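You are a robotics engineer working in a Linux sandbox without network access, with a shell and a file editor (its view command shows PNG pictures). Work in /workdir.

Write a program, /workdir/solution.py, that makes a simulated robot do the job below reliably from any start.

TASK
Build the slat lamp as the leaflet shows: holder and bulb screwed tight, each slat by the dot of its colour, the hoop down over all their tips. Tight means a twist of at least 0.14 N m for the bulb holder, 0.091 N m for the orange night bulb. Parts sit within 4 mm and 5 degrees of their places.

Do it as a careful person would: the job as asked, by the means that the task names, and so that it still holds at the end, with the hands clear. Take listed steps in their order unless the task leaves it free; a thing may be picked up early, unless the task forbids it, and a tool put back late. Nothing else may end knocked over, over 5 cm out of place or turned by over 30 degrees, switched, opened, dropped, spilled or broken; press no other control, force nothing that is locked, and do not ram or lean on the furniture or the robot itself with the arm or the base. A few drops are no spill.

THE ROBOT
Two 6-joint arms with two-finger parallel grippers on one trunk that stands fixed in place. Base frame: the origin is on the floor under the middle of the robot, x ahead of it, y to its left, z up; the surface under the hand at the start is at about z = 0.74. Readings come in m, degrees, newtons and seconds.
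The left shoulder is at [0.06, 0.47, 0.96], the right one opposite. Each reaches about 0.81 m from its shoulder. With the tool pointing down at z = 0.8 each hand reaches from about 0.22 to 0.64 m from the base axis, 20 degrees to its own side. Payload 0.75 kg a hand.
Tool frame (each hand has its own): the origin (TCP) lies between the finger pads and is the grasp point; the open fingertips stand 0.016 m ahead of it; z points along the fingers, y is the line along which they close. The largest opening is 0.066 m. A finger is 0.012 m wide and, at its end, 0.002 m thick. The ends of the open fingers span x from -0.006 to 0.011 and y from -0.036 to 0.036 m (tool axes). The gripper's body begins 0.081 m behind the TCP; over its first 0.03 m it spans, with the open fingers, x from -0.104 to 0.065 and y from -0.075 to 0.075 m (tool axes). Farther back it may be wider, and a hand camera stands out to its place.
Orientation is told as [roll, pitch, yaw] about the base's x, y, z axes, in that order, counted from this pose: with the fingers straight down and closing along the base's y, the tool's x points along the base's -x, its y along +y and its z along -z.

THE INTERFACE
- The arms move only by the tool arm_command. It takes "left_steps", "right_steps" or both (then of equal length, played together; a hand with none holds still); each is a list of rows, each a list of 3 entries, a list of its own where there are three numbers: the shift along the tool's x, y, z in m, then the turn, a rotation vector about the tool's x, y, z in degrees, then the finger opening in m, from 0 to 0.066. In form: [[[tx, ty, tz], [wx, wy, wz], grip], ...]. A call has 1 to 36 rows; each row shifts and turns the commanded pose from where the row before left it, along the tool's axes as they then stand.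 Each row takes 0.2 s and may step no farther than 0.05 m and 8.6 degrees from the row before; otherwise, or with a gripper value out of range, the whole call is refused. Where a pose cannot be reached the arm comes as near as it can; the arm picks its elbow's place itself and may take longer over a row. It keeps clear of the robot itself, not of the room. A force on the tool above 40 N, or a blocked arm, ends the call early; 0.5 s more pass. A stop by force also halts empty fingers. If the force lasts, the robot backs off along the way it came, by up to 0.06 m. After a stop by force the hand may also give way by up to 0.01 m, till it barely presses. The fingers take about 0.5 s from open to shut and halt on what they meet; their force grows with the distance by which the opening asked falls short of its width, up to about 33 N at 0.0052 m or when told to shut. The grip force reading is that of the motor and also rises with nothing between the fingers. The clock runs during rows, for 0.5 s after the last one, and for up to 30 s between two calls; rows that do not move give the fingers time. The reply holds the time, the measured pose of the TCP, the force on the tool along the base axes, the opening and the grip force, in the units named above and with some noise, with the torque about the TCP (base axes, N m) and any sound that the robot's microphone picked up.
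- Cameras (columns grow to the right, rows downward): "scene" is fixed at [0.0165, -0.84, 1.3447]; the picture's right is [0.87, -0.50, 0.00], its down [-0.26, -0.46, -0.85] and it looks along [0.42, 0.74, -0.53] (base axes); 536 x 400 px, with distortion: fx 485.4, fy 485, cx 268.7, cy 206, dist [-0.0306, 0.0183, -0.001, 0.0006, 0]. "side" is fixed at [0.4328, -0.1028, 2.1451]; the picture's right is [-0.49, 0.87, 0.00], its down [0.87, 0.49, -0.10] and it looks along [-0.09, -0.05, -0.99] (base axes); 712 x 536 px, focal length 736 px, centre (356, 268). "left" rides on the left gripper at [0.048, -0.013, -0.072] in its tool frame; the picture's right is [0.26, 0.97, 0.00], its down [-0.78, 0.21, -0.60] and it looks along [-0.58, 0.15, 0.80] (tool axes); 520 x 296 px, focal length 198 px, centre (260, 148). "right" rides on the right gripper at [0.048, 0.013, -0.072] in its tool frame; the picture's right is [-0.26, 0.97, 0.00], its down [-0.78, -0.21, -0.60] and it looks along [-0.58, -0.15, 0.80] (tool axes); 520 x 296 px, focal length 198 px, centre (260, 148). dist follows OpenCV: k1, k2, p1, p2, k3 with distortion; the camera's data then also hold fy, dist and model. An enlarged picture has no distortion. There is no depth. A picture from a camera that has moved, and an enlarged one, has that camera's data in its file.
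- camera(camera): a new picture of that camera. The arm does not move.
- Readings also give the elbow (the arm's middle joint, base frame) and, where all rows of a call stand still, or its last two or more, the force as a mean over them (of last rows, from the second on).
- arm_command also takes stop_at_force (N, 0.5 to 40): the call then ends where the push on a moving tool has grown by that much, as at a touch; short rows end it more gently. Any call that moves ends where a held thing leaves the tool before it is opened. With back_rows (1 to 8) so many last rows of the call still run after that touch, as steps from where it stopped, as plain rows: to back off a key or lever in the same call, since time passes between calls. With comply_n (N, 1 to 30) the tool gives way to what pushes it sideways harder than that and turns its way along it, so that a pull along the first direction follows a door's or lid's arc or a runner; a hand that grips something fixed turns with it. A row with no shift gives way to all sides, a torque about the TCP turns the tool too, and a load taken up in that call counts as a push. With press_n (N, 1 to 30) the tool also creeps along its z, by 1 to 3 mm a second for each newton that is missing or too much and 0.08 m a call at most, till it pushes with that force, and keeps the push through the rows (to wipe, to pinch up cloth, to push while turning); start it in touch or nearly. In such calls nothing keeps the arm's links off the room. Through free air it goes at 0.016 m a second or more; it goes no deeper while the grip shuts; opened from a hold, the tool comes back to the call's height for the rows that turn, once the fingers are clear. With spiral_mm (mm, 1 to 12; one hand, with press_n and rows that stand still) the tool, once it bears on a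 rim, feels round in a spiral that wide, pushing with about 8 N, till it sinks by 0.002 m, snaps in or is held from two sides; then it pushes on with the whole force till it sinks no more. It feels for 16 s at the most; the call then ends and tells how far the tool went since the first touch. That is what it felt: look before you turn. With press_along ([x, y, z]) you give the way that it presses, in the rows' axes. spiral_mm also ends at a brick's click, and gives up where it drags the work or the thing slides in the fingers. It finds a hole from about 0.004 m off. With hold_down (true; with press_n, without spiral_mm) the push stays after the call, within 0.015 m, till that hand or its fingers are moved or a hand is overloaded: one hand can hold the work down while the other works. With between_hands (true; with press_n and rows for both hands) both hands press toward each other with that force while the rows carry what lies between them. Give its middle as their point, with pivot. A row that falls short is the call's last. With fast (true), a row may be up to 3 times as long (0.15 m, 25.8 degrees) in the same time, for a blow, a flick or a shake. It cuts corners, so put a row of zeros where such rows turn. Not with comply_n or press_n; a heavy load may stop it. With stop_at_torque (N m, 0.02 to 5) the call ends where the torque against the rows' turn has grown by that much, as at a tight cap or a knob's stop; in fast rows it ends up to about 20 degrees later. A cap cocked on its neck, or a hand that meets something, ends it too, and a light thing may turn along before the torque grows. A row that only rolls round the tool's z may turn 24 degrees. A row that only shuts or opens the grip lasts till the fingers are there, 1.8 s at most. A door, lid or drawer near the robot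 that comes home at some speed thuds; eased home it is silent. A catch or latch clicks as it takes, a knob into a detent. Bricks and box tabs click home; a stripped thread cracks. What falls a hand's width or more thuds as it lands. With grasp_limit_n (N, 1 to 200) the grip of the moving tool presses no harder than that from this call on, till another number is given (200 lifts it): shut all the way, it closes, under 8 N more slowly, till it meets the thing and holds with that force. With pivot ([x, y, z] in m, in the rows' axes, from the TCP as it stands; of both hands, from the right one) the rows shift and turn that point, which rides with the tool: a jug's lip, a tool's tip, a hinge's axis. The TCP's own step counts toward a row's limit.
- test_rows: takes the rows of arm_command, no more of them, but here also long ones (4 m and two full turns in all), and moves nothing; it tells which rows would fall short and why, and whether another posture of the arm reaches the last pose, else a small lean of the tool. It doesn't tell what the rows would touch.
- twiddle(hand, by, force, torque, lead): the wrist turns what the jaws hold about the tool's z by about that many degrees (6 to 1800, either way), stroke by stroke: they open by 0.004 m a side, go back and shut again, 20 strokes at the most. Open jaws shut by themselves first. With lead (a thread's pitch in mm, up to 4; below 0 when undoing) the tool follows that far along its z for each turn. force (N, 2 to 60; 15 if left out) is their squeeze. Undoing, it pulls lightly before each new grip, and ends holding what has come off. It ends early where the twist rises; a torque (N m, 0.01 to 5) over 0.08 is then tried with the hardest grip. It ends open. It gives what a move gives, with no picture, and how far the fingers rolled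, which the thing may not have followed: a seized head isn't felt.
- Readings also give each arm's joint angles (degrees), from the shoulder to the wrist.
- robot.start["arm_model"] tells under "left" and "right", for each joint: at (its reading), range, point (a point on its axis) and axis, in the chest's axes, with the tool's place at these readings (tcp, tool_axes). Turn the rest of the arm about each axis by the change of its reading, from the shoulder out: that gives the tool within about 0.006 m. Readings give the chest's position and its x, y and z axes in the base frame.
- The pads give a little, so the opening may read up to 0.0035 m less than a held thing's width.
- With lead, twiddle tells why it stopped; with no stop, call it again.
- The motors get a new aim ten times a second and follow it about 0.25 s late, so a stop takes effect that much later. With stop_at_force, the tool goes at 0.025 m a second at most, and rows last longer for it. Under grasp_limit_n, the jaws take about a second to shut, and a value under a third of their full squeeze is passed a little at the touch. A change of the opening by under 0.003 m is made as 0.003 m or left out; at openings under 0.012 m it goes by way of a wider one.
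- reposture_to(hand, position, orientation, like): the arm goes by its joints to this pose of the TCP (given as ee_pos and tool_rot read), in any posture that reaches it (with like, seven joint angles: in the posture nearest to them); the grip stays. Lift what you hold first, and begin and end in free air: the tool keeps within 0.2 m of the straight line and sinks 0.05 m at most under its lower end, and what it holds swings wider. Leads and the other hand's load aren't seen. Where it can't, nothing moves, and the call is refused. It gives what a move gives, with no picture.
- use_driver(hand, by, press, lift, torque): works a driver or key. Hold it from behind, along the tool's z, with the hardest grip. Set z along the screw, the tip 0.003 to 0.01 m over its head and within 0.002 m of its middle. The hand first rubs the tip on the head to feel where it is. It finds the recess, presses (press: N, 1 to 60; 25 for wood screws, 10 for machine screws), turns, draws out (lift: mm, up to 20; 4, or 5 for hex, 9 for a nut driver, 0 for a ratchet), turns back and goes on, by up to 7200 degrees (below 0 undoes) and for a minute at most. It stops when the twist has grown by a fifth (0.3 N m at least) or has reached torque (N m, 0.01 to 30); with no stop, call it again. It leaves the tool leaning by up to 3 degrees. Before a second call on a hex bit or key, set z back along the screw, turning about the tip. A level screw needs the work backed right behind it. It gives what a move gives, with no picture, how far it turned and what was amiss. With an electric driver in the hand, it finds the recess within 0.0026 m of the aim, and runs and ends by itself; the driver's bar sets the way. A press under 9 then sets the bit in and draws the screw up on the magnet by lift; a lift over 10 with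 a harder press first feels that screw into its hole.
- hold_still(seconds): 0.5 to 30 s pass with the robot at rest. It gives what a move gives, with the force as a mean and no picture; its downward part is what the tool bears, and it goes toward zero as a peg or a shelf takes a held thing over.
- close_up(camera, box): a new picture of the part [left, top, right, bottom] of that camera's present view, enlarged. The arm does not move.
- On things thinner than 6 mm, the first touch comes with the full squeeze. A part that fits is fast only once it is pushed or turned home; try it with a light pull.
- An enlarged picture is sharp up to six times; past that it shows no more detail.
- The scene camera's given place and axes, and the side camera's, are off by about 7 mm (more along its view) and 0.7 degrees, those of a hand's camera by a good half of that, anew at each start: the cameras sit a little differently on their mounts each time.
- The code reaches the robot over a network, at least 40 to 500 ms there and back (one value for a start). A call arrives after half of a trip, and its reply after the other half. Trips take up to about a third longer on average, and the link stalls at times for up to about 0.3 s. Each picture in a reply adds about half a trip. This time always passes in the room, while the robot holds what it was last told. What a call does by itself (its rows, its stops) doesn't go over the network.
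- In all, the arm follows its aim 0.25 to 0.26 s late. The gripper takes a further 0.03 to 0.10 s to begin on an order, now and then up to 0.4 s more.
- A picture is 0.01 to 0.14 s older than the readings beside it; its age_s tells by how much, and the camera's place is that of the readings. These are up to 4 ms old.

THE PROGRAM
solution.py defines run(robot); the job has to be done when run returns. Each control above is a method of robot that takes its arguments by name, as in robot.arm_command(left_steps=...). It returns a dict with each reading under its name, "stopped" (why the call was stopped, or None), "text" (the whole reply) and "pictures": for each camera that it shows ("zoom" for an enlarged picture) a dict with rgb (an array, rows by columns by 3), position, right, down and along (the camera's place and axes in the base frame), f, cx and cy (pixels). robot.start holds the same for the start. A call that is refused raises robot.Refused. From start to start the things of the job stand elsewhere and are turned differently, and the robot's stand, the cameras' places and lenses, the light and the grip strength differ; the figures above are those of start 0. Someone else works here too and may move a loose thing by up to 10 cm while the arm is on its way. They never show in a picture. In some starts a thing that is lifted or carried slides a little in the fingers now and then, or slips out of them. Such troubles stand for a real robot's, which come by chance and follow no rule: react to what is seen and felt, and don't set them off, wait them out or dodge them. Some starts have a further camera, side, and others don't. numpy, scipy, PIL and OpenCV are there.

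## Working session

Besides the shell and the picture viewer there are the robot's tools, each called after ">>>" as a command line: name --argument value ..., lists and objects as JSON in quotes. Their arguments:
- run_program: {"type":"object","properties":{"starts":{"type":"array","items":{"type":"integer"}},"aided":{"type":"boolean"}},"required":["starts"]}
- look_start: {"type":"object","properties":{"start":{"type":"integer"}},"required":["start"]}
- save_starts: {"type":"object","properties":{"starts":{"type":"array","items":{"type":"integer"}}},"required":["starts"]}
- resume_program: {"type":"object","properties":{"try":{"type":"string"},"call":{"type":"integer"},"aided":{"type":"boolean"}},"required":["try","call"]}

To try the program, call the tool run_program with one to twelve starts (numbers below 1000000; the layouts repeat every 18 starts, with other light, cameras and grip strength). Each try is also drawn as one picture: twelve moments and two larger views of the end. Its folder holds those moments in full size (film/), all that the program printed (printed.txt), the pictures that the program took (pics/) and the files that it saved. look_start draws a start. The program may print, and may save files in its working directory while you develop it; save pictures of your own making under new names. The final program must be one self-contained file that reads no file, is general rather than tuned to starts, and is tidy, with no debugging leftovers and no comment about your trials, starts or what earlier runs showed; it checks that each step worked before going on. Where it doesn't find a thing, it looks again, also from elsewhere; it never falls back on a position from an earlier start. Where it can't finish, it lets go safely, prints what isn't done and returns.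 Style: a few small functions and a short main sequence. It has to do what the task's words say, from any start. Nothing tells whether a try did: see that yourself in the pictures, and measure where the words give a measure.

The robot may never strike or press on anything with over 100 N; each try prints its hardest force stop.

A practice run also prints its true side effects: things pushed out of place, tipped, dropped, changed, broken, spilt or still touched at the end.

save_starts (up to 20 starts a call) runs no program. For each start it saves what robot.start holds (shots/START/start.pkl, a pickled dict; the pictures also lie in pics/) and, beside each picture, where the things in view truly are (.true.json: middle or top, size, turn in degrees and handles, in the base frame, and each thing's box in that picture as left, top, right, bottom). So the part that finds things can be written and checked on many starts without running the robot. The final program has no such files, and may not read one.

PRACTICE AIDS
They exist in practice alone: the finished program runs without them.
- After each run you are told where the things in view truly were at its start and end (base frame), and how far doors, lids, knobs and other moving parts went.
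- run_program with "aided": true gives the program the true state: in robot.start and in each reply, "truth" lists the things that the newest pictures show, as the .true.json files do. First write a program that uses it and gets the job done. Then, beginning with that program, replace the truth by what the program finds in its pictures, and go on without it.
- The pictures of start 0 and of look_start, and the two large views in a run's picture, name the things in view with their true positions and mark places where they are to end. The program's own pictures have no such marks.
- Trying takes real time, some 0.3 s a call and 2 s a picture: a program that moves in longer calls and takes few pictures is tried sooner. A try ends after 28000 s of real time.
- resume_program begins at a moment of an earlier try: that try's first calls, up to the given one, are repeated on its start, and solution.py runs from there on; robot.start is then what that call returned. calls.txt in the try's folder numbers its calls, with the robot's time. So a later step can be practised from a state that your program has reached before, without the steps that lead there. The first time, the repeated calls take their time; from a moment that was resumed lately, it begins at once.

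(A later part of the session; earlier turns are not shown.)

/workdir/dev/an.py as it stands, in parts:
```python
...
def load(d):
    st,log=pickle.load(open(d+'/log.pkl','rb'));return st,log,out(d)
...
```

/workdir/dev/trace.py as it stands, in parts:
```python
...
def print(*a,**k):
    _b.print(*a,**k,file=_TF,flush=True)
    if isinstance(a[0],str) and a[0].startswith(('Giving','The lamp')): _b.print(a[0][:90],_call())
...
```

View /workdir/m.png

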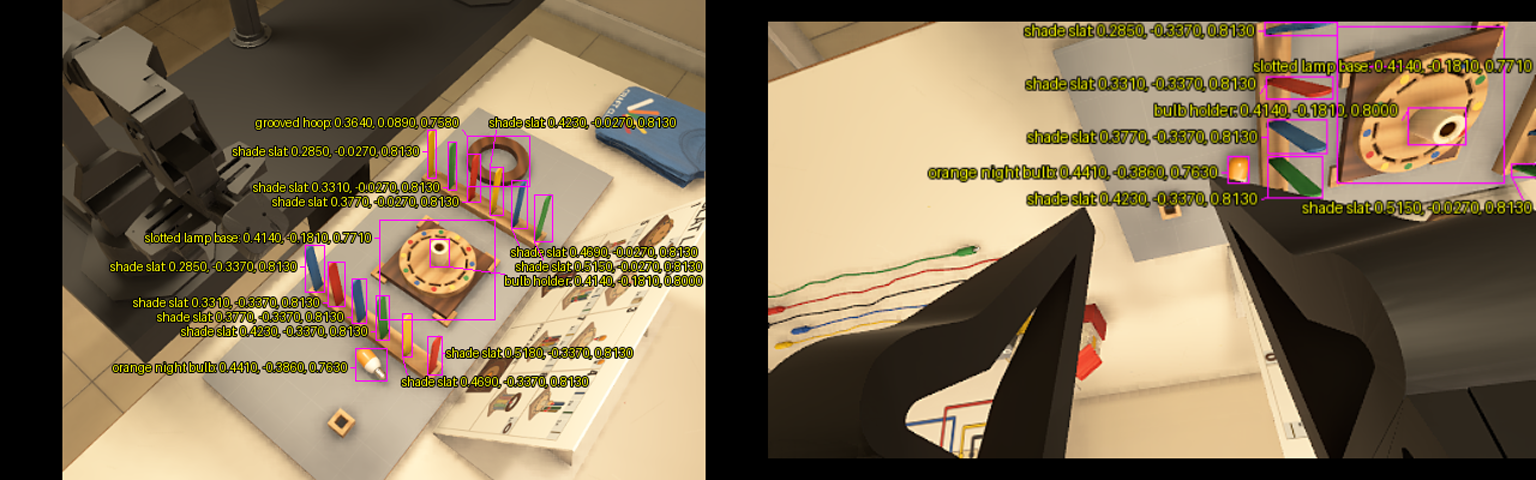

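>>> run_program --starts '[1024,1025,1026,1027,1028,1029,1030,1031,1032,1033,1034,1035]'

```text
start 1024: the program ran to its end; ended at 1361 s after 731 calls; force stops 0; side effects: none; picture: runs/051_start1024/film.png
truly, at the start (base frame, m): shade slat middle [0.324, -0.345, 0.813], turned -90.0 degrees; shade slat middle [0.278, -0.035, 0.813], turned -90.0 degrees; shade slat middle [0.416, -0.345, 0.813], turned -90.0 degrees; shade slat middle [0.462, -0.035, 0.813], turned -90.0 degrees; shade slat middle [0.37, -0.035, 0.813], turned -90.0 degrees; shade slat middle [0.462, -0.345, 0.813], turned -90.0 degrees; shade slat middle [0.508, -0.035, 0.813], turned -90.0 degrees; shade slat middle [0.278, -0.345, 0.813], turned -90.0 degrees; shade slat middle [0.508, -0.345, 0.813], turned -90.0 degrees; shade slat middle [0.416, -0.035, 0.813], turned -90.0 degrees; shade slat middle [0.324, -0.035, 0.813], turned -90.0 degrees; shade slat middle [0.37, -0.345, 0.813], turned -90.0 degrees; grooved hoop middle [0.357, 0.082, 0.758], turned -43.0 degrees; bulb holder middle [0.324, -0.563, 0.766], turned 9.0 degrees; orange night bulb middle [0.435, -0.393, 0.763], turned -101.0 degrees; slotted lamp base middle [0.405, -0.19, 0.771], turned -90.0 degrees
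truly, at the end (base frame, m): shade slat middle [0.429, -0.149, 0.827], turned 150.0 degrees; shade slat middle [0.404, -0.143, 0.827], turned 180.0 degrees; shade slat middle [0.38, -0.233, 0.827], turned 150.0 degrees; shade slat middle [0.363, -0.167, 0.827], turned -120.0 degrees; shade slat middle [0.356, -0.191, 0.827], turned -90.0 degrees; shade slat middle [0.446, -0.215, 0.827], turned -120.0 degrees; shade slat middle [0.452, -0.191, 0.827], turned -90.0 degrees; shade slat middle [0.446, -0.167, 0.827], turned 120.0 degrees; shade slat middle [0.428, -0.233, 0.827], turned -151.0 degrees; shade slat middle [0.363, -0.215, 0.827], turned -60.0 degrees; shade slat middle [0.38, -0.149, 0.827], turned -150.0 degrees; shade slat middle [0.405, -0.239, 0.827], turned -180.0 degrees; grooved hoop middle [0.405, -0.191, 0.887], turned -27.0 degrees; bulb holder middle [0.404, -0.191, 0.8], turned 0.0 degrees; orange night bulb middle [0.404, -0.191, 0.832], turned 77.0 degrees; slotted lamp base middle [0.404, -0.191, 0.771], turned -90.0 degrees
The lamp is built.

start 1025: the program ran to its end; ended at 1466 s after 750 calls; force stops 0; side effects: none; picture: runs/051_start1025/film.png
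truly, at the start (base frame, m): shade slat middle [0.324, -0.295, 0.813], turned -90.0 degrees; shade slat middle [0.278, 0.015, 0.813], turned -90.0 degrees; shade slat middle [0.416, -0.295, 0.813], turned -90.0 degrees; shade slat middle [0.462, 0.015, 0.813], turned -90.0 degrees; shade slat middle [0.37, 0.015, 0.813], turned -90.0 degrees; shade slat middle [0.462, -0.295, 0.813], turned -90.0 degrees; shade slat middle [0.508, 0.015, 0.813], turned -90.0 degrees; shade slat middle [0.278, -0.295, 0.813], turned -90.0 degrees; shade slat middle [0.508, -0.295, 0.813], turned -90.0 degrees; shade slat middle [0.416, 0.015, 0.813], turned -90.0 degrees; shade slat middle [0.324, 0.015, 0.813], turned -90.0 degrees; shade slat middle [0.37, -0.295, 0.813], turned -90.0 degrees; grooved hoop middle [0.344, 0.173, 0.758], turned -89.0 degrees; bulb holder middle [0.379, -0.346, 0.766], turned -107.0 degrees; orange night bulb middle [0.396, -0.452, 0.763], turned -116.0 degrees; slotted lamp base middle [0.405, -0.14, 0.771], turned -90.0 degrees
truly, at the end (base frame, m): shade slat middle [0.429, -0.182, 0.827], turned -151.0 degrees; shade slat middle [0.364, -0.164, 0.827], turned -60.0 degrees; shade slat middle [0.382, -0.099, 0.827], turned -151.0 degrees; shade slat middle [0.364, -0.116, 0.827], turned -120.0 degrees; shade slat middle [0.43, -0.099, 0.827], turned 150.0 degrees; shade slat middle [0.447, -0.165, 0.827], turned -121.0 degrees; shade slat middle [0.454, -0.141, 0.828], turned -91.0 degrees; shade slat middle [0.405, -0.188, 0.828], turned 179.0 degrees; shade slat middle [0.358, -0.14, 0.827], turned -91.0 degrees; shade slat middle [0.406, -0.092, 0.827], turned 179.0 degrees; shade slat middle [0.381, -0.182, 0.827], turned 150.0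 degrees; shade slat middle [0.447, -0.116, 0.828], turned -61.0 degrees; grooved hoop middle [0.405, -0.139, 0.887], turned -10.0 degrees; bulb holder middle [0.405, -0.14, 0.8], turned -21.0 degrees; orange night bulb middle [0.405, -0.14, 0.832], turned 71.0 degrees
The lamp is built.

start 1026: the program ran to its end; ended at 1365 s after 717 calls; force stops 0; side effects: none; picture: runs/051_start1026/film.png
truly, at the start (base frame, m): shade slat middle [0.324, -0.295, 0.813], turned -90.0 degrees; shade slat middle [0.278, 0.015, 0.813], turned -90.0 degrees; shade slat middle [0.416, -0.295, 0.813], turned -90.0 degrees; shade slat middle [0.462, 0.015, 0.813], turned -90.0 degrees; shade slat middle [0.37, 0.015, 0.813], turned -90.0 degrees; shade slat middle [0.462, -0.295, 0.813], turned -90.0 degrees; shade slat middle [0.508, 0.015, 0.813], turned -90.0 degrees; shade slat middle [0.278, -0.295, 0.813], turned -90.0 degrees; shade slat middle [0.508, -0.295, 0.813], turned -90.0 degrees; shade slat middle [0.416, 0.015, 0.813], turned -90.0 degrees; shade slat middle [0.324, 0.015, 0.813], turned -90.0 degrees; shade slat middle [0.37, -0.295, 0.813], turned -90.0 degrees; grooved hoop middle [0.355, 0.157, 0.758], turned -81.0 degrees; bulb holder middle [0.311, -0.384, 0.766], turned 48.0 degrees; orange night bulb middle [0.421, -0.479, 0.763], turned 46.0 degrees; slotted lamp base middle [0.405, -0.14, 0.771], turned -90.0 degrees
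truly, at the end (base frame, m): shade slat middle [0.428, -0.182, 0.827], turned -151.0 degrees; shade slat middle [0.363, -0.164, 0.827], turned -61.0 degrees; shade slat middle [0.382, -0.098, 0.827], turned -151.0 degrees; shade slat middle [0.364, -0.116, 0.827], turned -121.0 degrees; shade slat middle [0.357, -0.139, 0.827], turned -92.0 degrees; shade slat middle [0.446, -0.164, 0.827], turned -121.0 degrees; shade slat middle [0.453, -0.141, 0.827], turned -91.0 degrees; shade slat middle [0.404, -0.188, 0.827], turned 179.0 degrees; shade slat middle [0.43, -0.099, 0.827], turned 149.0 degrees; shade slat middle [0.406, -0.092, 0.827], turned 179.0 degrees; shade slat middle [0.381, -0.181, 0.827], turned 149.0 degrees; shade slat middle [0.447, -0.117, 0.827], turned 119.0 degrees; grooved hoop middle [0.406, -0.141, 0.887], turned -176.0 degrees; bulb holder middle [0.405, -0.14, 0.8], turned -12.0 degrees; orange night bulb middle [0.405, -0.14, 0.832], turned 68.0 degrees
The lamp is built.

start 1027: the program ran to its end; ended at 1435 s after 757 calls; force stops 0; side effects: none; picture: runs/051_start1027/film.png
truly, at the start (base frame, m): shade slat middle [0.324, -0.295, 0.813], turned -90.0 degrees; shade slat middle [0.278, 0.015, 0.813], turned -90.0 degrees; shade slat middle [0.416, -0.295, 0.813], turned -90.0 degrees; shade slat middle [0.462, 0.015, 0.813], turned -90.0 degrees; shade slat middle [0.37, 0.015, 0.813], turned -90.0 degrees; shade slat middle [0.462, -0.295, 0.813], turned -90.0 degrees; shade slat middle [0.508, 0.015, 0.813], turned -90.0 degrees; shade slat middle [0.278, -0.295, 0.813], turned -90.0 degrees; shade slat middle [0.508, -0.295, 0.813], turned -90.0 degrees; shade slat middle [0.416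, 0.015, 0.813], turned -90.0 degrees; shade slat middle [0.324, 0.015, 0.813], turned -90.0 degrees; shade slat middle [0.37, -0.295, 0.813], turned -90.0 degrees; grooved hoop middle [0.394, 0.231, 0.758], turned -36.0 degrees; bulb holder middle [0.307, -0.352, 0.766], turned 23.0 degrees; orange night bulb middle [0.446, -0.475, 0.763], turned -120.0 degrees; slotted lamp base middle [0.405, -0.14, 0.771], turned -90.0 degrees
truly, at the end (base frame, m): shade slat middle [0.43, -0.182, 0.827], turned -150.0 degrees; shade slat middle [0.364, -0.165, 0.828], turned -61.0 degrees; shade slat middle [0.382, -0.183, 0.827], turned 149.0 degrees; shade slat middle [0.447, -0.117, 0.827], turned 120.0 degrees; shade slat middle [0.43, -0.099, 0.827], turned 149.0 degrees; shade slat middle [0.406, -0.093, 0.827], turned 179.0 degrees; shade slat middle [0.454, -0.141, 0.827], turned -90.0 degrees; shade slat middle [0.406, -0.189, 0.827], turned 180.0 degrees; shade slat middle [0.358, -0.141, 0.828], turned -90.0 degrees; shade slat middle [0.447, -0.165, 0.827], turned -120.0 degrees; shade slat middle [0.382, -0.099, 0.827], turned -151.0 degrees; shade slat middle [0.364, -0.117, 0.827], turned -120.0 degrees; grooved hoop middle [0.406, -0.141, 0.887], turned 53.0 degrees; bulb holder middle [0.406, -0.141, 0.8], turned -14.0 degrees; orange night bulb middle [0.406, -0.141, 0.832], turned 80.0 degrees; slotted lamp base middle [0.406, -0.141, 0.771], turned -90.0 degrees
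The lamp is built.

start 1028: the program ran to its end; ended at 1470 s after 709 calls; force stops 0; side effects: none; picture: runs/051_start1028/film.png
truly, at the start (base frame, m): shade slat middle [0.324, -0.295, 0.813], turned -90.0 degrees; shade slat middle [0.278, 0.015, 0.813], turned -90.0 degrees; shade slat middle [0.416, -0.295, 0.813], turned -90.0 degrees; shade slat middle [0.462, 0.015, 0.813], turned -90.0 degrees; shade slat middle [0.37, 0.015, 0.813], turned -90.0 degrees; shade slat middle [0.462, -0.295, 0.813], turned -90.0 degrees; shade slat middle [0.508, 0.015, 0.813], turned -90.0 degrees; shade slat middle [0.278, -0.295, 0.813], turned -90.0 degrees; shade slat middle [0.508, -0.295, 0.813], turned -90.0 degrees; shade slat middle [0.416, 0.015, 0.813], turned -90.0 degrees; shade slat middle [0.324, 0.015, 0.813], turned -90.0 degrees; shade slat middle [0.37, -0.295, 0.813], turned -90.0 degrees; grooved hoop middle [0.414, 0.126, 0.758], turned 60.0 degrees; bulb holder middle [0.359, -0.503, 0.766], turned -145.0 degrees; orange night bulb middle [0.453, -0.369, 0.763], turned -1.0 degrees; slotted lamp base middle [0.405, -0.14, 0.771], turned -90.0 degrees
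truly, at the end (base frame, m): shade slat middle [0.357, -0.14, 0.827], turned -91.0 degrees; shade slat middle [0.363, -0.164, 0.827], turned -61.0 degrees; shade slat middle [0.381, -0.182, 0.827], turned 149.0 degrees; shade slat middle [0.364, -0.116, 0.827], turned -121.0 degrees; shade slat middle [0.43, -0.099, 0.827], turned 149.0 degrees; shade slat middle [0.406, -0.092, 0.827], turned 179.0 degrees; shade slat middle [0.453, -0.141, 0.827], turned -91.0 degrees; shade slat middle [0.447, -0.116, 0.827], turned -61.0 degrees; shade slat middle [0.429, -0.182, 0.827], turned -151.0 degrees; shade slat middle [0.447, -0.164, 0.828], turned -121.0 degrees; shade slat middle [0.382, -0.098, 0.827], turned -151.0 degrees; shade slat middle [0.405, -0.188, 0.827], turned 179.0 degrees; grooved hoop middle [0.405, -0.139, 0.887], turned 121.0 degrees; bulb holder middle [0.405, -0.14, 0.8], turned -27.0 degrees; orange night bulb middle [0.405, -0.14, 0.832], turned 78.0 degrees; slotted lamp base middle [0.405, -0.14, 0.771], turned -91.0 degrees
The lamp is built.

start 1029: the program ran to its end; ended at 1419 s after 739 calls; force stops 0; side effects: none; picture: runs/051_start1029/film.png
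truly, at the start (base frame, m): shade slat middle [0.374, -0.395, 0.813], turned -90.0 degrees; shade slat middle [0.328, -0.085, 0.813], turned -90.0 degrees; shade slat middle [0.466, -0.395, 0.813], turned -90.0 degrees; shade slat middle [0.512, -0.085, 0.813], turned -90.0 degrees; shade slat middle [0.42, -0.085, 0.813], turned -90.0 degrees; shade slat middle [0.512, -0.395, 0.813], turned -90.0 degrees; shade slat middle [0.558, -0.085, 0.813], turned -90.0 degrees; shade slat middle [0.328, -0.395, 0.813], turned -90.0 degrees; shade slat middle [0.558, -0.395, 0.813], turned -90.0 degrees; shade slat middle [0.466, -0.085, 0.813], turned -90.0 degrees; shade slat middle [0.374, -0.085, 0.813], turned -90.0 degrees; shade slat middle [0.42, -0.395, 0.813], turned -90.0 degrees; grooved hoop middle [0.487, 0.09, 0.758], turned 58.0 degrees; bulb holder middle [0.379, -0.6, 0.766], turned 14.0 degrees; orange night bulb middle [0.531, -0.505, 0.763], turned -179.0 degrees; slotted lamp base middle [0.455, -0.24, 0.771], turned -90.0 degrees
truly, at the end (base frame, m): shade slat middle [0.479, -0.282, 0.827], turned -151.0 degrees; shade slat middle [0.413, -0.263, 0.827], turned 119.0 degrees; shade slat middle [0.432, -0.199, 0.827], turned -151.0 degrees; shade slat middle [0.414, -0.215, 0.827], turned -121.0 degrees; shade slat middle [0.407, -0.239, 0.827], turned -91.0 degrees; shade slat middle [0.496, -0.264, 0.827], turned -121.0 degrees; shade slat middle [0.503, -0.24, 0.827], turned -91.0 degrees; shade slat middle [0.454, -0.288, 0.827], turned 179.0 degrees; shade slat middle [0.48, -0.199, 0.827], turned 149.0 degrees; shade slat middle [0.456, -0.192, 0.827], turned 179.0 degrees; shade slat middle [0.431, -0.281, 0.827], turned 149.0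 degrees; shade slat middle [0.497, -0.217, 0.827], turned 119.0 degrees; grooved hoop middle [0.455, -0.241, 0.887], turned -64.0 degrees; bulb holder middle [0.455, -0.24, 0.8], turned -31.0 degrees; orange night bulb middle [0.455, -0.24, 0.832], turned 62.0 degrees; slotted lamp base middle [0.455, -0.24, 0.771], turned -91.0 degrees
The lamp is built.

start 1030: the program ran to its end; ended at 1607 s after 785 calls; force stops 0; side effects: none; picture: runs/051_start1030/film.png
truly, at the start (base frame, m): shade slat middle [0.374, -0.245, 0.813], turned -90.0 degrees; shade slat middle [0.328, 0.065, 0.813], turned -90.0 degrees; shade slat middle [0.466, -0.245, 0.813], turned -90.0 degrees; shade slat middle [0.512, 0.065, 0.813], turned -90.0 degrees; shade slat middle [0.42, 0.065, 0.813], turned -90.0 degrees; shade slat middle [0.512, -0.245, 0.813], turned -90.0 degrees; shade slat middle [0.558, 0.065, 0.813], turned -90.0 degrees; shade slat middle [0.328, -0.245, 0.813], turned -90.0 degrees; shade slat middle [0.558, -0.245, 0.813], turned -90.0 degrees; shade slat middle [0.466, 0.065, 0.813], turned -90.0 degrees; shade slat middle [0.374, 0.065, 0.813], turned -90.0 degrees; shade slat middle [0.42, -0.245, 0.813], turned -90.0 degrees; grooved hoop middle [0.407, 0.17, 0.758], turned 61.0 degrees; bulb holder middle [0.441, -0.315, 0.766], turned -32.0 degrees; orange night bulb middle [0.479, -0.366, 0.763], turned -73.0 degrees; slotted lamp base middle [0.455, -0.09, 0.771], turned -90.0 degrees
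truly, at the end (base frame, m): shade slat middle [0.408, -0.089, 0.828], turned -91.0 degrees; shade slat middle [0.456, -0.042, 0.827], turned 179.0 degrees; shade slat middle [0.432, -0.048, 0.828], turned -151.0 degrees; shade slat middle [0.497, -0.066, 0.827], turned -61.0 degrees; shade slat middle [0.48, -0.048, 0.827], turned 149.0 degrees; shade slat middle [0.413, -0.113, 0.827], turned -61.0 degrees; shade slat middle [0.431, -0.131, 0.827], turned -31.0 degrees; shade slat middle [0.415, -0.066, 0.827], turned -121.0 degrees; shade slat middle [0.479, -0.132, 0.827], turned -151.0 degrees; shade slat middle [0.496, -0.114, 0.827], turned -121.0 degrees; shade slat middle [0.503, -0.09, 0.827], turned -91.0 degrees; shade slat middle [0.455, -0.138, 0.827], turned 179.0 degrees; grooved hoop middle [0.456, -0.09, 0.887], turned 0.0 degrees; bulb holder middle [0.455, -0.09, 0.8], turned 135.0 degrees; orange night bulb middle [0.455, -0.09, 0.832], turned -93.0 degrees
The lamp is built.

start 1031: the program ran to its end; ended at 1459 s after 777 calls; force stops 0; side effects: none; picture: runs/051_start1031/film.png
truly, at the start (base frame, m): shade slat middle [0.424, -0.345, 0.813], turned -90.0 degrees; shade slat middle [0.378, -0.035, 0.813], turned -90.0 degrees; shade slat middle [0.516, -0.345, 0.813], turned -90.0 degrees; shade slat middle [0.562, -0.035, 0.813], turned -90.0 degrees; shade slat middle [0.47, -0.035, 0.813], turned -90.0 degrees; shade slat middle [0.562, -0.345, 0.813], turned -90.0 degrees; shade slat middle [0.608, -0.035, 0.813], turned -90.0 degrees; shade slat middle [0.378, -0.345, 0.813], turned -90.0 degrees; shade slat middle [0.608, -0.345, 0.813], turned -90.0 degrees; shade slat middle [0.516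, -0.035, 0.813], turned -90.0 degrees; shade slat middle [0.424, -0.035, 0.813], turned -90.0 degrees; shade slat middle [0.47, -0.345, 0.813], turned -90.0 degrees; grooved hoop middle [0.533, 0.185, 0.758], turned 121.0 degrees; bulb holder middle [0.483, -0.513, 0.766], turned 177.0 degrees; orange night bulb middle [0.576, -0.458, 0.763], turned 96.0 degrees; slotted lamp base middle [0.505, -0.19, 0.771], turned -90.0 degrees
truly, at the end (base frame, m): shade slat middle [0.529, -0.232, 0.827], turned -151.0 degrees; shade slat middle [0.463, -0.214, 0.827], turned -61.0 degrees; shade slat middle [0.481, -0.231, 0.827], turned 149.0 degrees; shade slat middle [0.464, -0.166, 0.827], turned -121.0 degrees; shade slat middle [0.53, -0.149, 0.827], turned 149.0 degrees; shade slat middle [0.506, -0.142, 0.827], turned 179.0 degrees; shade slat middle [0.553, -0.191, 0.827], turned -91.0 degrees; shade slat middle [0.547, -0.166, 0.827], turned -61.0 degrees; shade slat middle [0.457, -0.189, 0.827], turned -91.0 degrees; shade slat middle [0.547, -0.214, 0.827], turned -120.0 degrees; shade slat middle [0.482, -0.148, 0.827], turned -151.0 degrees; shade slat middle [0.505, -0.238, 0.827], turned 179.0 degrees; grooved hoop middle [0.505, -0.191, 0.887], turned 86.0 degrees; bulb holder middle [0.505, -0.19, 0.8], turned 150.0 degrees; orange night bulb middle [0.505, -0.19, 0.832], turned 47.0 degrees; slotted lamp base middle [0.505, -0.19, 0.771], turned -91.0 degrees
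The lamp is built.

start 1032: the program ran to its end; ended at 1394 s after 724 calls; force stops 0; side effects: none; picture: runs/051_start1032/film.png
truly, at the start (base frame, m): shade slat middle [0.324, -0.395, 0.813], turned -90.0 degrees; shade slat middle [0.278, -0.085, 0.813], turned -90.0 degrees; shade slat middle [0.416, -0.395, 0.813], turned -90.0 degrees; shade slat middle [0.462, -0.085, 0.813], turned -90.0 degrees; shade slat middle [0.37, -0.085, 0.813], turned -90.0 degrees; shade slat middle [0.462, -0.395, 0.813], turned -90.0 degrees; shade slat middle [0.508, -0.085, 0.813], turned -90.0 degrees; shade slat middle [0.278, -0.395, 0.813], turned -90.0 degrees; shade slat middle [0.508, -0.395, 0.813], turned -90.0 degrees; shade slat middle [0.416, -0.085, 0.813], turned -90.0 degrees; shade slat middle [0.324, -0.085, 0.813], turned -90.0 degrees; shade slat middle [0.37, -0.395, 0.813], turned -90.0 degrees; grooved hoop middle [0.374, 0.05, 0.758], turned -56.0 degrees; bulb holder middle [0.368, -0.707, 0.755], turned 98.0 degrees; orange night bulb middle [0.452, -0.655, 0.752], turned 74.0 degrees; slotted lamp base middle [0.405, -0.24, 0.771], turned -90.0 degrees
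truly, at the end (base frame, m): shade slat middle [0.429, -0.282, 0.827], turned -150.0 degrees; shade slat middle [0.405, -0.193, 0.827], turned 179.0 degrees; shade slat middle [0.452, -0.241, 0.827], turned -90.0 degrees; shade slat middle [0.446, -0.217, 0.827], turned 120.0 degrees; shade slat middle [0.357, -0.241, 0.827], turned -91.0 degrees; shade slat middle [0.363, -0.265, 0.827], turned -60.0 degrees; shade slat middle [0.381, -0.199, 0.827], turned -151.0 degrees; shade slat middle [0.405, -0.289, 0.827], turned 180.0 degrees; shade slat middle [0.429, -0.199, 0.827], turned 149.0 degrees; shade slat middle [0.446, -0.265, 0.827], turned -120.0 degrees; shade slat middle [0.38, -0.283, 0.827], turned 150.0 degrees; shade slat middle [0.363, -0.217, 0.827], turned -120.0 degrees; grooved hoop middle [0.405, -0.241, 0.887], turned -42.0 degrees; bulb holder middle [0.405, -0.241, 0.8], turned 24.0 degrees; orange night bulb middle [0.405, -0.241, 0.832], turned 13.0 degrees; slotted lamp base middle [0.405, -0.241, 0.771], turned -90.0 degrees
The lamp is built.

start 1033: the program ran to its end; ended at 1425 s after 740 calls; force stops 0; side effects: none; picture: runs/051_start1033/film.png
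truly, at the start (base frame, m): shade slat middle [0.324, -0.195, 0.813], turned -90.0 degrees; shade slat middle [0.278, 0.115, 0.813], turned -90.0 degrees; shade slat middle [0.416, -0.195, 0.813], turned -90.0 degrees; shade slat middle [0.462, 0.115, 0.813], turned -90.0 degrees; shade slat middle [0.37, 0.115, 0.813], turned -90.0 degrees; shade slat middle [0.462, -0.195, 0.813], turned -90.0 degrees; shade slat middle [0.508, 0.115, 0.813], turned -90.0 degrees; shade slat middle [0.278, -0.195, 0.813], turned -90.0 degrees; shade slat middle [0.508, -0.195, 0.813], turned -90.0 degrees; shade slat middle [0.416, 0.115, 0.813], turned -90.0 degrees; shade slat middle [0.324, 0.115, 0.813], turned -90.0 degrees; shade slat middle [0.37, -0.195, 0.813], turned -90.0 degrees; grooved hoop middle [0.38, 0.221, 0.758], turned 167.0 degrees; bulb holder middle [0.376, -0.287, 0.766], turned 123.0 degrees; orange night bulb middle [0.439, -0.309, 0.763], turned 139.0 degrees; slotted lamp base middle [0.405, -0.04, 0.771], turned -90.0 degrees
truly, at the end (base frame, m): shade slat middle [0.357, -0.039, 0.827], turned -91.0 degrees; shade slat middle [0.447, -0.064, 0.827], turned -121.0 degrees; shade slat middle [0.381, -0.081, 0.827], turned 149.0 degrees; shade slat middle [0.447, -0.016, 0.827], turned -61.0 degrees; shade slat middle [0.429, 0.002, 0.827], turned -30.0 degrees; shade slat middle [0.363, -0.063, 0.827], turned 119.0 degrees; shade slat middle [0.382, 0.002, 0.827], turned 30.0 degrees; shade slat middle [0.405, -0.088, 0.827], turned 179.0 degrees; shade slat middle [0.429, -0.081, 0.827], turned -151.0 degrees; shade slat middle [0.406, 0.008, 0.827], turned 0.0 degrees; shade slat middle [0.453, -0.04, 0.827], turned -91.0 degrees; shade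 slat middle [0.364, -0.015, 0.827], turned -121.0 degrees; grooved hoop middle [0.406, -0.04, 0.887], turned 14.0 degrees; bulb holder middle [0.405, -0.04, 0.8], turned 151.0 degrees; orange night bulb middle [0.405, -0.04, 0.832], turned -119.0 degrees
Mishap: the slat did not go all the way down.
The lamp is built.

start 1034: the program ran to its end; ended at 1353 s after 746 calls; force stops 0; side effects: none; picture: runs/051_start1034/film.png
truly, at the start (base frame, m): shade slat middle [0.324, -0.195, 0.813], turned -90.0 degrees; shade slat middle [0.278, 0.115, 0.813], turned -90.0 degrees; shade slat middle [0.416, -0.195, 0.813], turned -90.0 degrees; shade slat middle [0.462, 0.115, 0.813], turned -90.0 degrees; shade slat middle [0.37, 0.115, 0.813], turned -90.0 degrees; shade slat middle [0.462, -0.195, 0.813], turned -90.0 degrees; shade slat middle [0.508, 0.115, 0.813], turned -90.0 degrees; shade slat middle [0.278, -0.195, 0.813], turned -90.0 degrees; shade slat middle [0.508, -0.195, 0.813], turned -90.0 degrees; shade slat middle [0.416, 0.115, 0.813], turned -90.0 degrees; shade slat middle [0.324, 0.115, 0.813], turned -90.0 degrees; shade slat middle [0.37, -0.195, 0.813], turned -90.0 degrees; grooved hoop middle [0.377, 0.267, 0.758], turned -79.0 degrees; bulb holder middle [0.403, -0.249, 0.766], turned 61.0 degrees; orange night bulb middle [0.438, -0.413, 0.763], turned -140.0 degrees; slotted lamp base middle [0.405, -0.04, 0.771], turned -90.0 degrees
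truly, at the end (base frame, m): shade slat middle [0.428, -0.082, 0.827], turned -152.0 degrees; shade slat middle [0.446, -0.065, 0.827], turned -121.0 degrees; shade slat middle [0.38, -0.081, 0.827], turned -31.0 degrees; shade slat middle [0.447, -0.017, 0.827], turned -61.0 degrees; shade slat middle [0.43, 0.001, 0.827], turned -31.0 degrees; shade slat middle [0.363, -0.064, 0.827], turned -61.0 degrees; shade slat middle [0.381, 0.002, 0.827], turned 29.0 degrees; shade slat middle [0.364, -0.015, 0.827], turned -121.0 degrees; shade slat middle [0.357, -0.039, 0.827], turned -91.0 degrees; shade slat middle [0.406, 0.008, 0.827], turned -1.0 degrees; shade slat middle [0.453, -0.041, 0.827], turned -91.0 degrees; shade slat middle [0.404, -0.088, 0.827], turned 179.0 degrees; grooved hoop middle [0.406, -0.04, 0.887], turned -35.0 degrees; bulb holder middle [0.405, -0.04, 0.8], turned -28.0 degrees; orange night bulb middle [0.405, -0.04, 0.832], turned -62.0 degrees
The lamp is built.

start 1035: the program ran to its end; ended at 1454 s after 748 calls; force stops 0; side effects: none; picture: runs/051_start1035/film.png
truly, at the start (base frame, m): shade slat middle [0.374, -0.345, 0.813], turned -90.0 degrees; shade slat middle [0.328, -0.035, 0.813], turned -90.0 degrees; shade slat middle [0.466, -0.345, 0.813], turned -90.0 degrees; shade slat middle [0.512, -0.035, 0.813], turned -90.0 degrees; shade slat middle [0.42, -0.035, 0.813], turned -90.0 degrees; shade slat middle [0.512, -0.345, 0.813], turned -90.0 degrees; shade slat middle [0.558, -0.035, 0.813], turned -90.0 degrees; shade slat middle [0.328, -0.345, 0.813], turned -90.0 degrees; shade slat middle [0.558, -0.345, 0.813], turned -90.0 degrees; shade slat middle [0.466, -0.035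, 0.813], turned -90.0 degrees; shade slat middle [0.374, -0.035, 0.813], turned -90.0 degrees; shade slat middle [0.42, -0.345, 0.813], turned -90.0 degrees; grooved hoop middle [0.466, 0.109, 0.758], turned -131.0 degrees; bulb holder middle [0.405, -0.53, 0.766], turned -112.0 degrees; orange night bulb middle [0.549, -0.601, 0.752], turned 110.0 degrees; slotted lamp base middle [0.455, -0.19, 0.771], turned -90.0 degrees
truly, at the end (base frame, m): shade slat middle [0.479, -0.149, 0.827], turned 150.0 degrees; shade slat middle [0.413, -0.214, 0.827], turned -60.0 degrees; shade slat middle [0.431, -0.232, 0.827], turned 150.0 degrees; shade slat middle [0.497, -0.166, 0.827], turned 120.0 degrees; shade slat middle [0.407, -0.19, 0.827], turned -91.0 degrees; shade slat middle [0.496, -0.215, 0.827], turned -120.0 degrees; shade slat middle [0.503, -0.191, 0.827], turned -90.0 degrees; shade slat middle [0.413, -0.166, 0.827], turned -120.0 degrees; shade slat middle [0.479, -0.232, 0.827], turned -150.0 degrees; shade slat middle [0.455, -0.142, 0.827], turned 180.0 degrees; shade slat middle [0.431, -0.149, 0.827], turned -151.0 degrees; shade slat middle [0.454, -0.238, 0.827], turned 179.0 degrees; grooved hoop middle [0.455, -0.189, 0.887], turned -118.0 degrees; bulb holder middle [0.455, -0.191, 0.8], turned 152.0 degrees; orange night bulb middle [0.455, -0.191, 0.832], turned -81.0 degrees; slotted lamp base middle [0.455, -0.191, 0.771], turned -90.0 degrees
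Mishap: the slat is not where it was.
The lamp is built.
```

```bash
cd /workdir && rm -f m.png && python3 - <<'E'
import glob,json,cv2,numpy as np
base={1024:(.404,-.191),1025:(.405,-.14),1026:(.405,-.14),1027:(.406,-.141),1028:(.405,-.14),1029:(.455,-.24),1030:(.455,-.09),1031:(.505,-.19),1032:(.405,-.241),1033:(.405,-.04),1034:(.405,-.04),1035:(.455,-.191)}
tiles=[]
for s,b in base.items():
    d=f'runs/051_start{s}'
    fs=sorted(glob.glob(d+'/pics/*.png'),key=lambda f:int(f.split('/')[-1].split('_')[0]))[-2:]
    for f in fs:
        j=json.load(open(f[:-3]+'json'));im=cv2.imread(f);R=np.array([j['right'],j['down'],j['along']])
        p=R@(np.r_[b,.83]-j['position']);u=np.array([j['cx'],j['cy']])+j['f']*p[:2]/p[2];h=j['f']*.115/p[2]
        M=np.array([[100/h,0,100-u[0]*100/h],[0,100/h,100-u[1]*100/h]])*1.1
        tiles.append(cv2.putText(cv2.warpAffine(im,M,(220,220),flags=cv2.INTER_CUBIC),str(s),(4,16),0,.5,(0,0,255),1))
    L=[l.split() for l in open(d+'/calls.txt') if l[0].isdigit()]
    dt=np.diff([float(l[1]) for l in L],prepend=0);i=0;o=[]
    while i<len(L):
        j=i
        while j<len(L) and L[j][3]=='arm_command': j+=1
        if j-i>45: o.append(f'{j-i}: '+' '.join(f'{x:.1f}' for x in dt[j-9:j]))
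        i=j+1
    print(s,' | '.join(o))
cv2.imwrite('m.png',np.vstack([np.hstack(tiles[i:i+6]) for i in range(0,24,6)]))
E
md5sum solution.py runs/051_start1035/solution.py; grep -n "#" solution.py | grep -v "^[0-9]*:# ---" | cut -c1-170
```

```text
1024 119: 1.2 1.2 1.2 0.8 1.4 2.3 12.4 2.4 1.8 | 65: 2.0 1.8 1.2 0.8 1.4 2.2 5.2 1.8 1.6
1025 117: 1.7 1.2 1.3 0.9 1.4 2.3 7.6 5.1 1.8 | 66: 1.8 1.2 1.3 0.8 1.3 2.5 5.9 1.6 1.7
1026 117: 1.6 1.2 1.2 0.8 1.9 2.2 4.8 4.4 1.8 | 66: 1.2 1.2 1.3 0.8 1.4 2.4 4.3 2.2 1.6
1027 117: 1.4 1.2 1.2 0.8 1.2 2.2 9.2 6.6 2.0 | 63: 3.2 1.2 1.4 1.2 0.8 1.2 2.2 6.7 1.8
1028 117: 1.8 1.4 1.4 1.0 2.4 2.4 6.0 3.0 2.1 | 64: 1.4 2.4 1.4 1.3 1.0 1.4 2.6 6.2 1.8
1029 119: 1.2 1.3 0.8 1.5 2.4 13.6 1.6 3.1 1.6 | 67: 1.2 0.9 1.3 0.8 2.3 2.5 4.3 1.9 1.6
1030 119: 1.4 1.3 0.9 1.5 2.6 9.6 2.3 5.5 2.2 | 65: 1.4 1.7 1.3 1.3 0.9 2.4 2.3 5.4 2.1
1031 118: 1.3 1.2 1.2 0.8 1.4 2.5 9.4 3.0 1.8 | 65: 1.6 1.2 1.3 0.8 1.4 2.2 9.0 1.6 1.8
1032 117: 1.7 1.2 1.3 0.8 1.5 2.2 5.7 5.4 1.9 | 63: 3.2 1.3 2.1 1.2 0.9 1.4 2.3 5.9 1.9
1033 119: 1.2 1.1 1.2 0.8 1.4 2.1 9.8 7.0 1.6 | 66: 1.8 1.1 1.2 0.8 1.4 2.1 5.1 1.9 1.9
1034 119: 1.1 1.2 0.7 1.4 2.2 9.2 1.6 3.2 1.7 | 66: 1.2 1.2 1.2 0.7 1.4 2.1 5.2 1.8 1.7
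1035 119: 1.2 0.9 1.2 0.9 1.4 2.3 5.3 3.8 2.0 | 64: 1.2 1.9 1.2 0.9 1.4 2.3 5.9 2.0 1.9
e23d3192a9f95a600642d2fb1b41649d  solution.py
e23d3192a9f95a600642d2fb1b41649d  runs/051_start1035/solution.py
24:# The kit.
28:SLOT_ORDER = (0, 1, 11, 2, 3, 4, 8, 9, 10, 5, 6, 7)  # as in the leaflet: far, left, right, near
31:# Heights over the disc at the thread's start and end, the turn between them, the twist asked and the squeeze for it.
36:HUES = {"red": (1, 0.5), "yellow": (0.3, 2.2), "green": (-0.55, 0.85), "blue": (-0.35, -0.2),  # as hue() gives them
39:# The arms.
43:FRICTION = np.array([0.13, 0.42, 0.2, 0.07, 0.14, 0.07]) * DEG  # how far each joint trails its command
45:CLEAR = 0.42  # how clearly a part has to show
46:PATCH = 0.2  # how far round its middle a picture of the table is searched
166:        self.hiding, self.floor = np.zeros((0, 4)), 0  # balls that may hide things in it, and a level that does
210:    # How large the errors may be: joint offsets, shift and turn of the shoulder, shift and turn of the camera.
221:        self.errors, self.sightings = np.zeros(18), []  # the calibration, and the pictures that it rests on
222:        self.joints = self.goal = joint_angles(self.read_shoulder, self.command)  # as they are, and as they are to be
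223:        self.slack, self.sag = np.zeros(6), np.zeros(6)  # what friction and weight take off the command
224:        self.load, self.hold = None, None  # the thing in the fingers, and its frame in the tool's
225:        self.trail = [self.joints]  # where the last swings ended
404:        self.move, self.tries = None, 0  # the move that it is on, and how often that has been tried
628:# The convex pieces of each part, in its own frame.
634:# Points at which each part shows its colour.
709:    legible = view.colours(view.pixels(points)[None], view.smooth)[0, :, 1] < 248  # glare tells nothing either way
719:    return score + 0.12 * (thing.colour == "cream")  # which stands out but faintly from the table
735:    shares = 1 / np.exp(30 * (normals @ normals.T - 1)).sum(1)  # short sides count as much as long ones
800:Grasp = namedtuple("Grasp", "tool cost width opening")  # tool: the tool's frame in the thing's
839:        short = (1 + abs(spin) / 12) * MM * (axes[:, 2] * [1, 1, 0])  # keeps the lower finger off the mat
950:# Per part: its box, the ways to take it, and how far it enters what takes it.
967:        self.lamp = self.board = None  # the lamp's base stands in stops on a board, and both can shift
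969:        self.parts, self.chosen = [], {}  # chosen: the slat for each slot
1105:    for search, needed in ((5 * MM, 1), (14 * MM, 3)):  # the wider search is for a base that has been pushed
1290:    if score < CLEAR and lenient and thing.name != "slat":  # it may lie otherwise, or a little aside
1294:    if thing.name == "holder":  # it has a hole at each end, and the wide one is its socket
1296:        score *= room.gap(thing, thing.frame) > -9 * MM  # or else it is the pale woodwork that shows
1383:        arm.steer(shifted(tool, -2.5 * MM * Z))  # it is only as high as the arm is unsure, so feel for what it lies on
1387:    off = pose(off[:3, 3] * [1, 0, 1], about(1, rotvec(off[:3, :3])[1]))  # the pads centre it between them
1501:    with suppress(Trouble):  # a stop by force means that it is down
```

View /workdir/m.png

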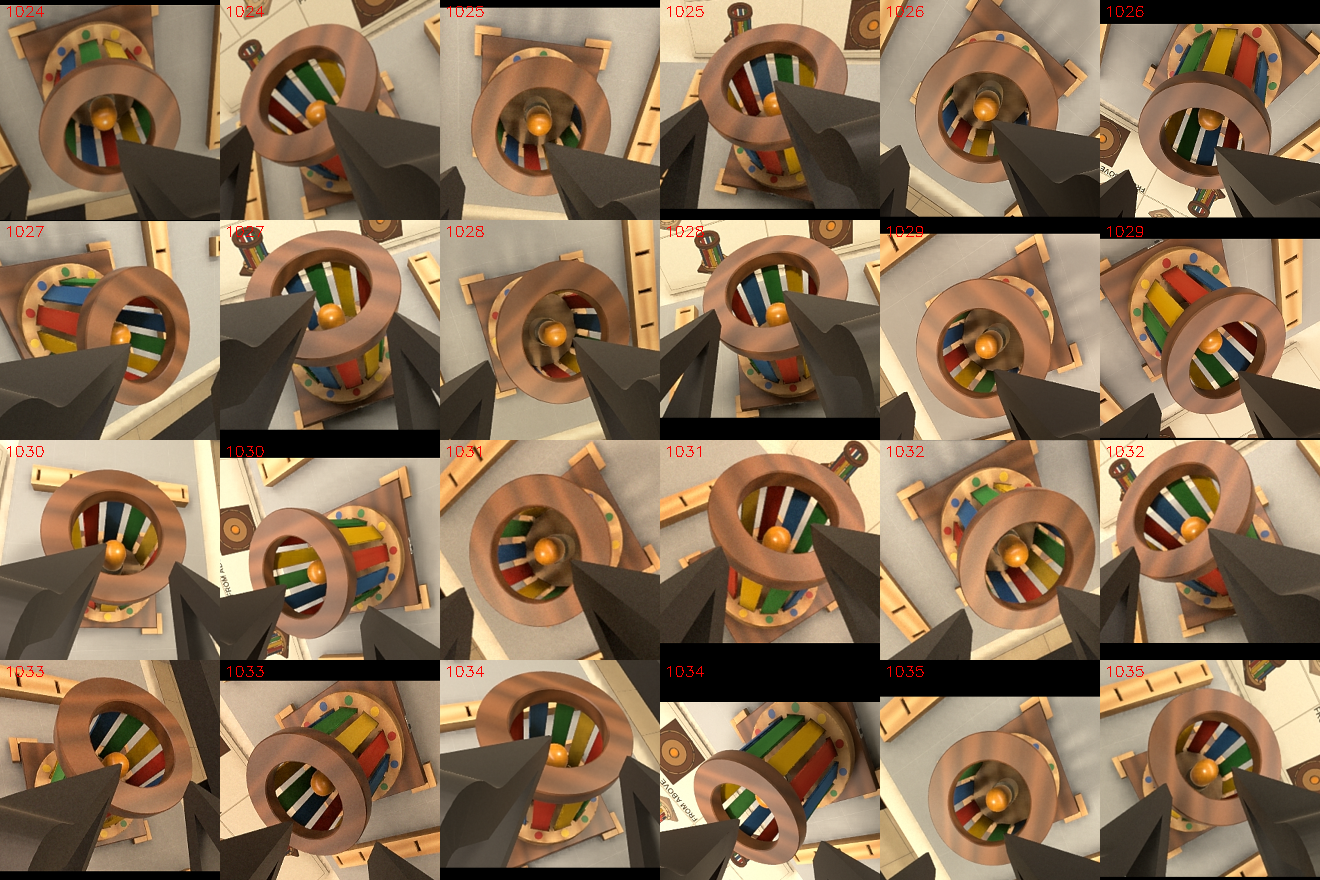

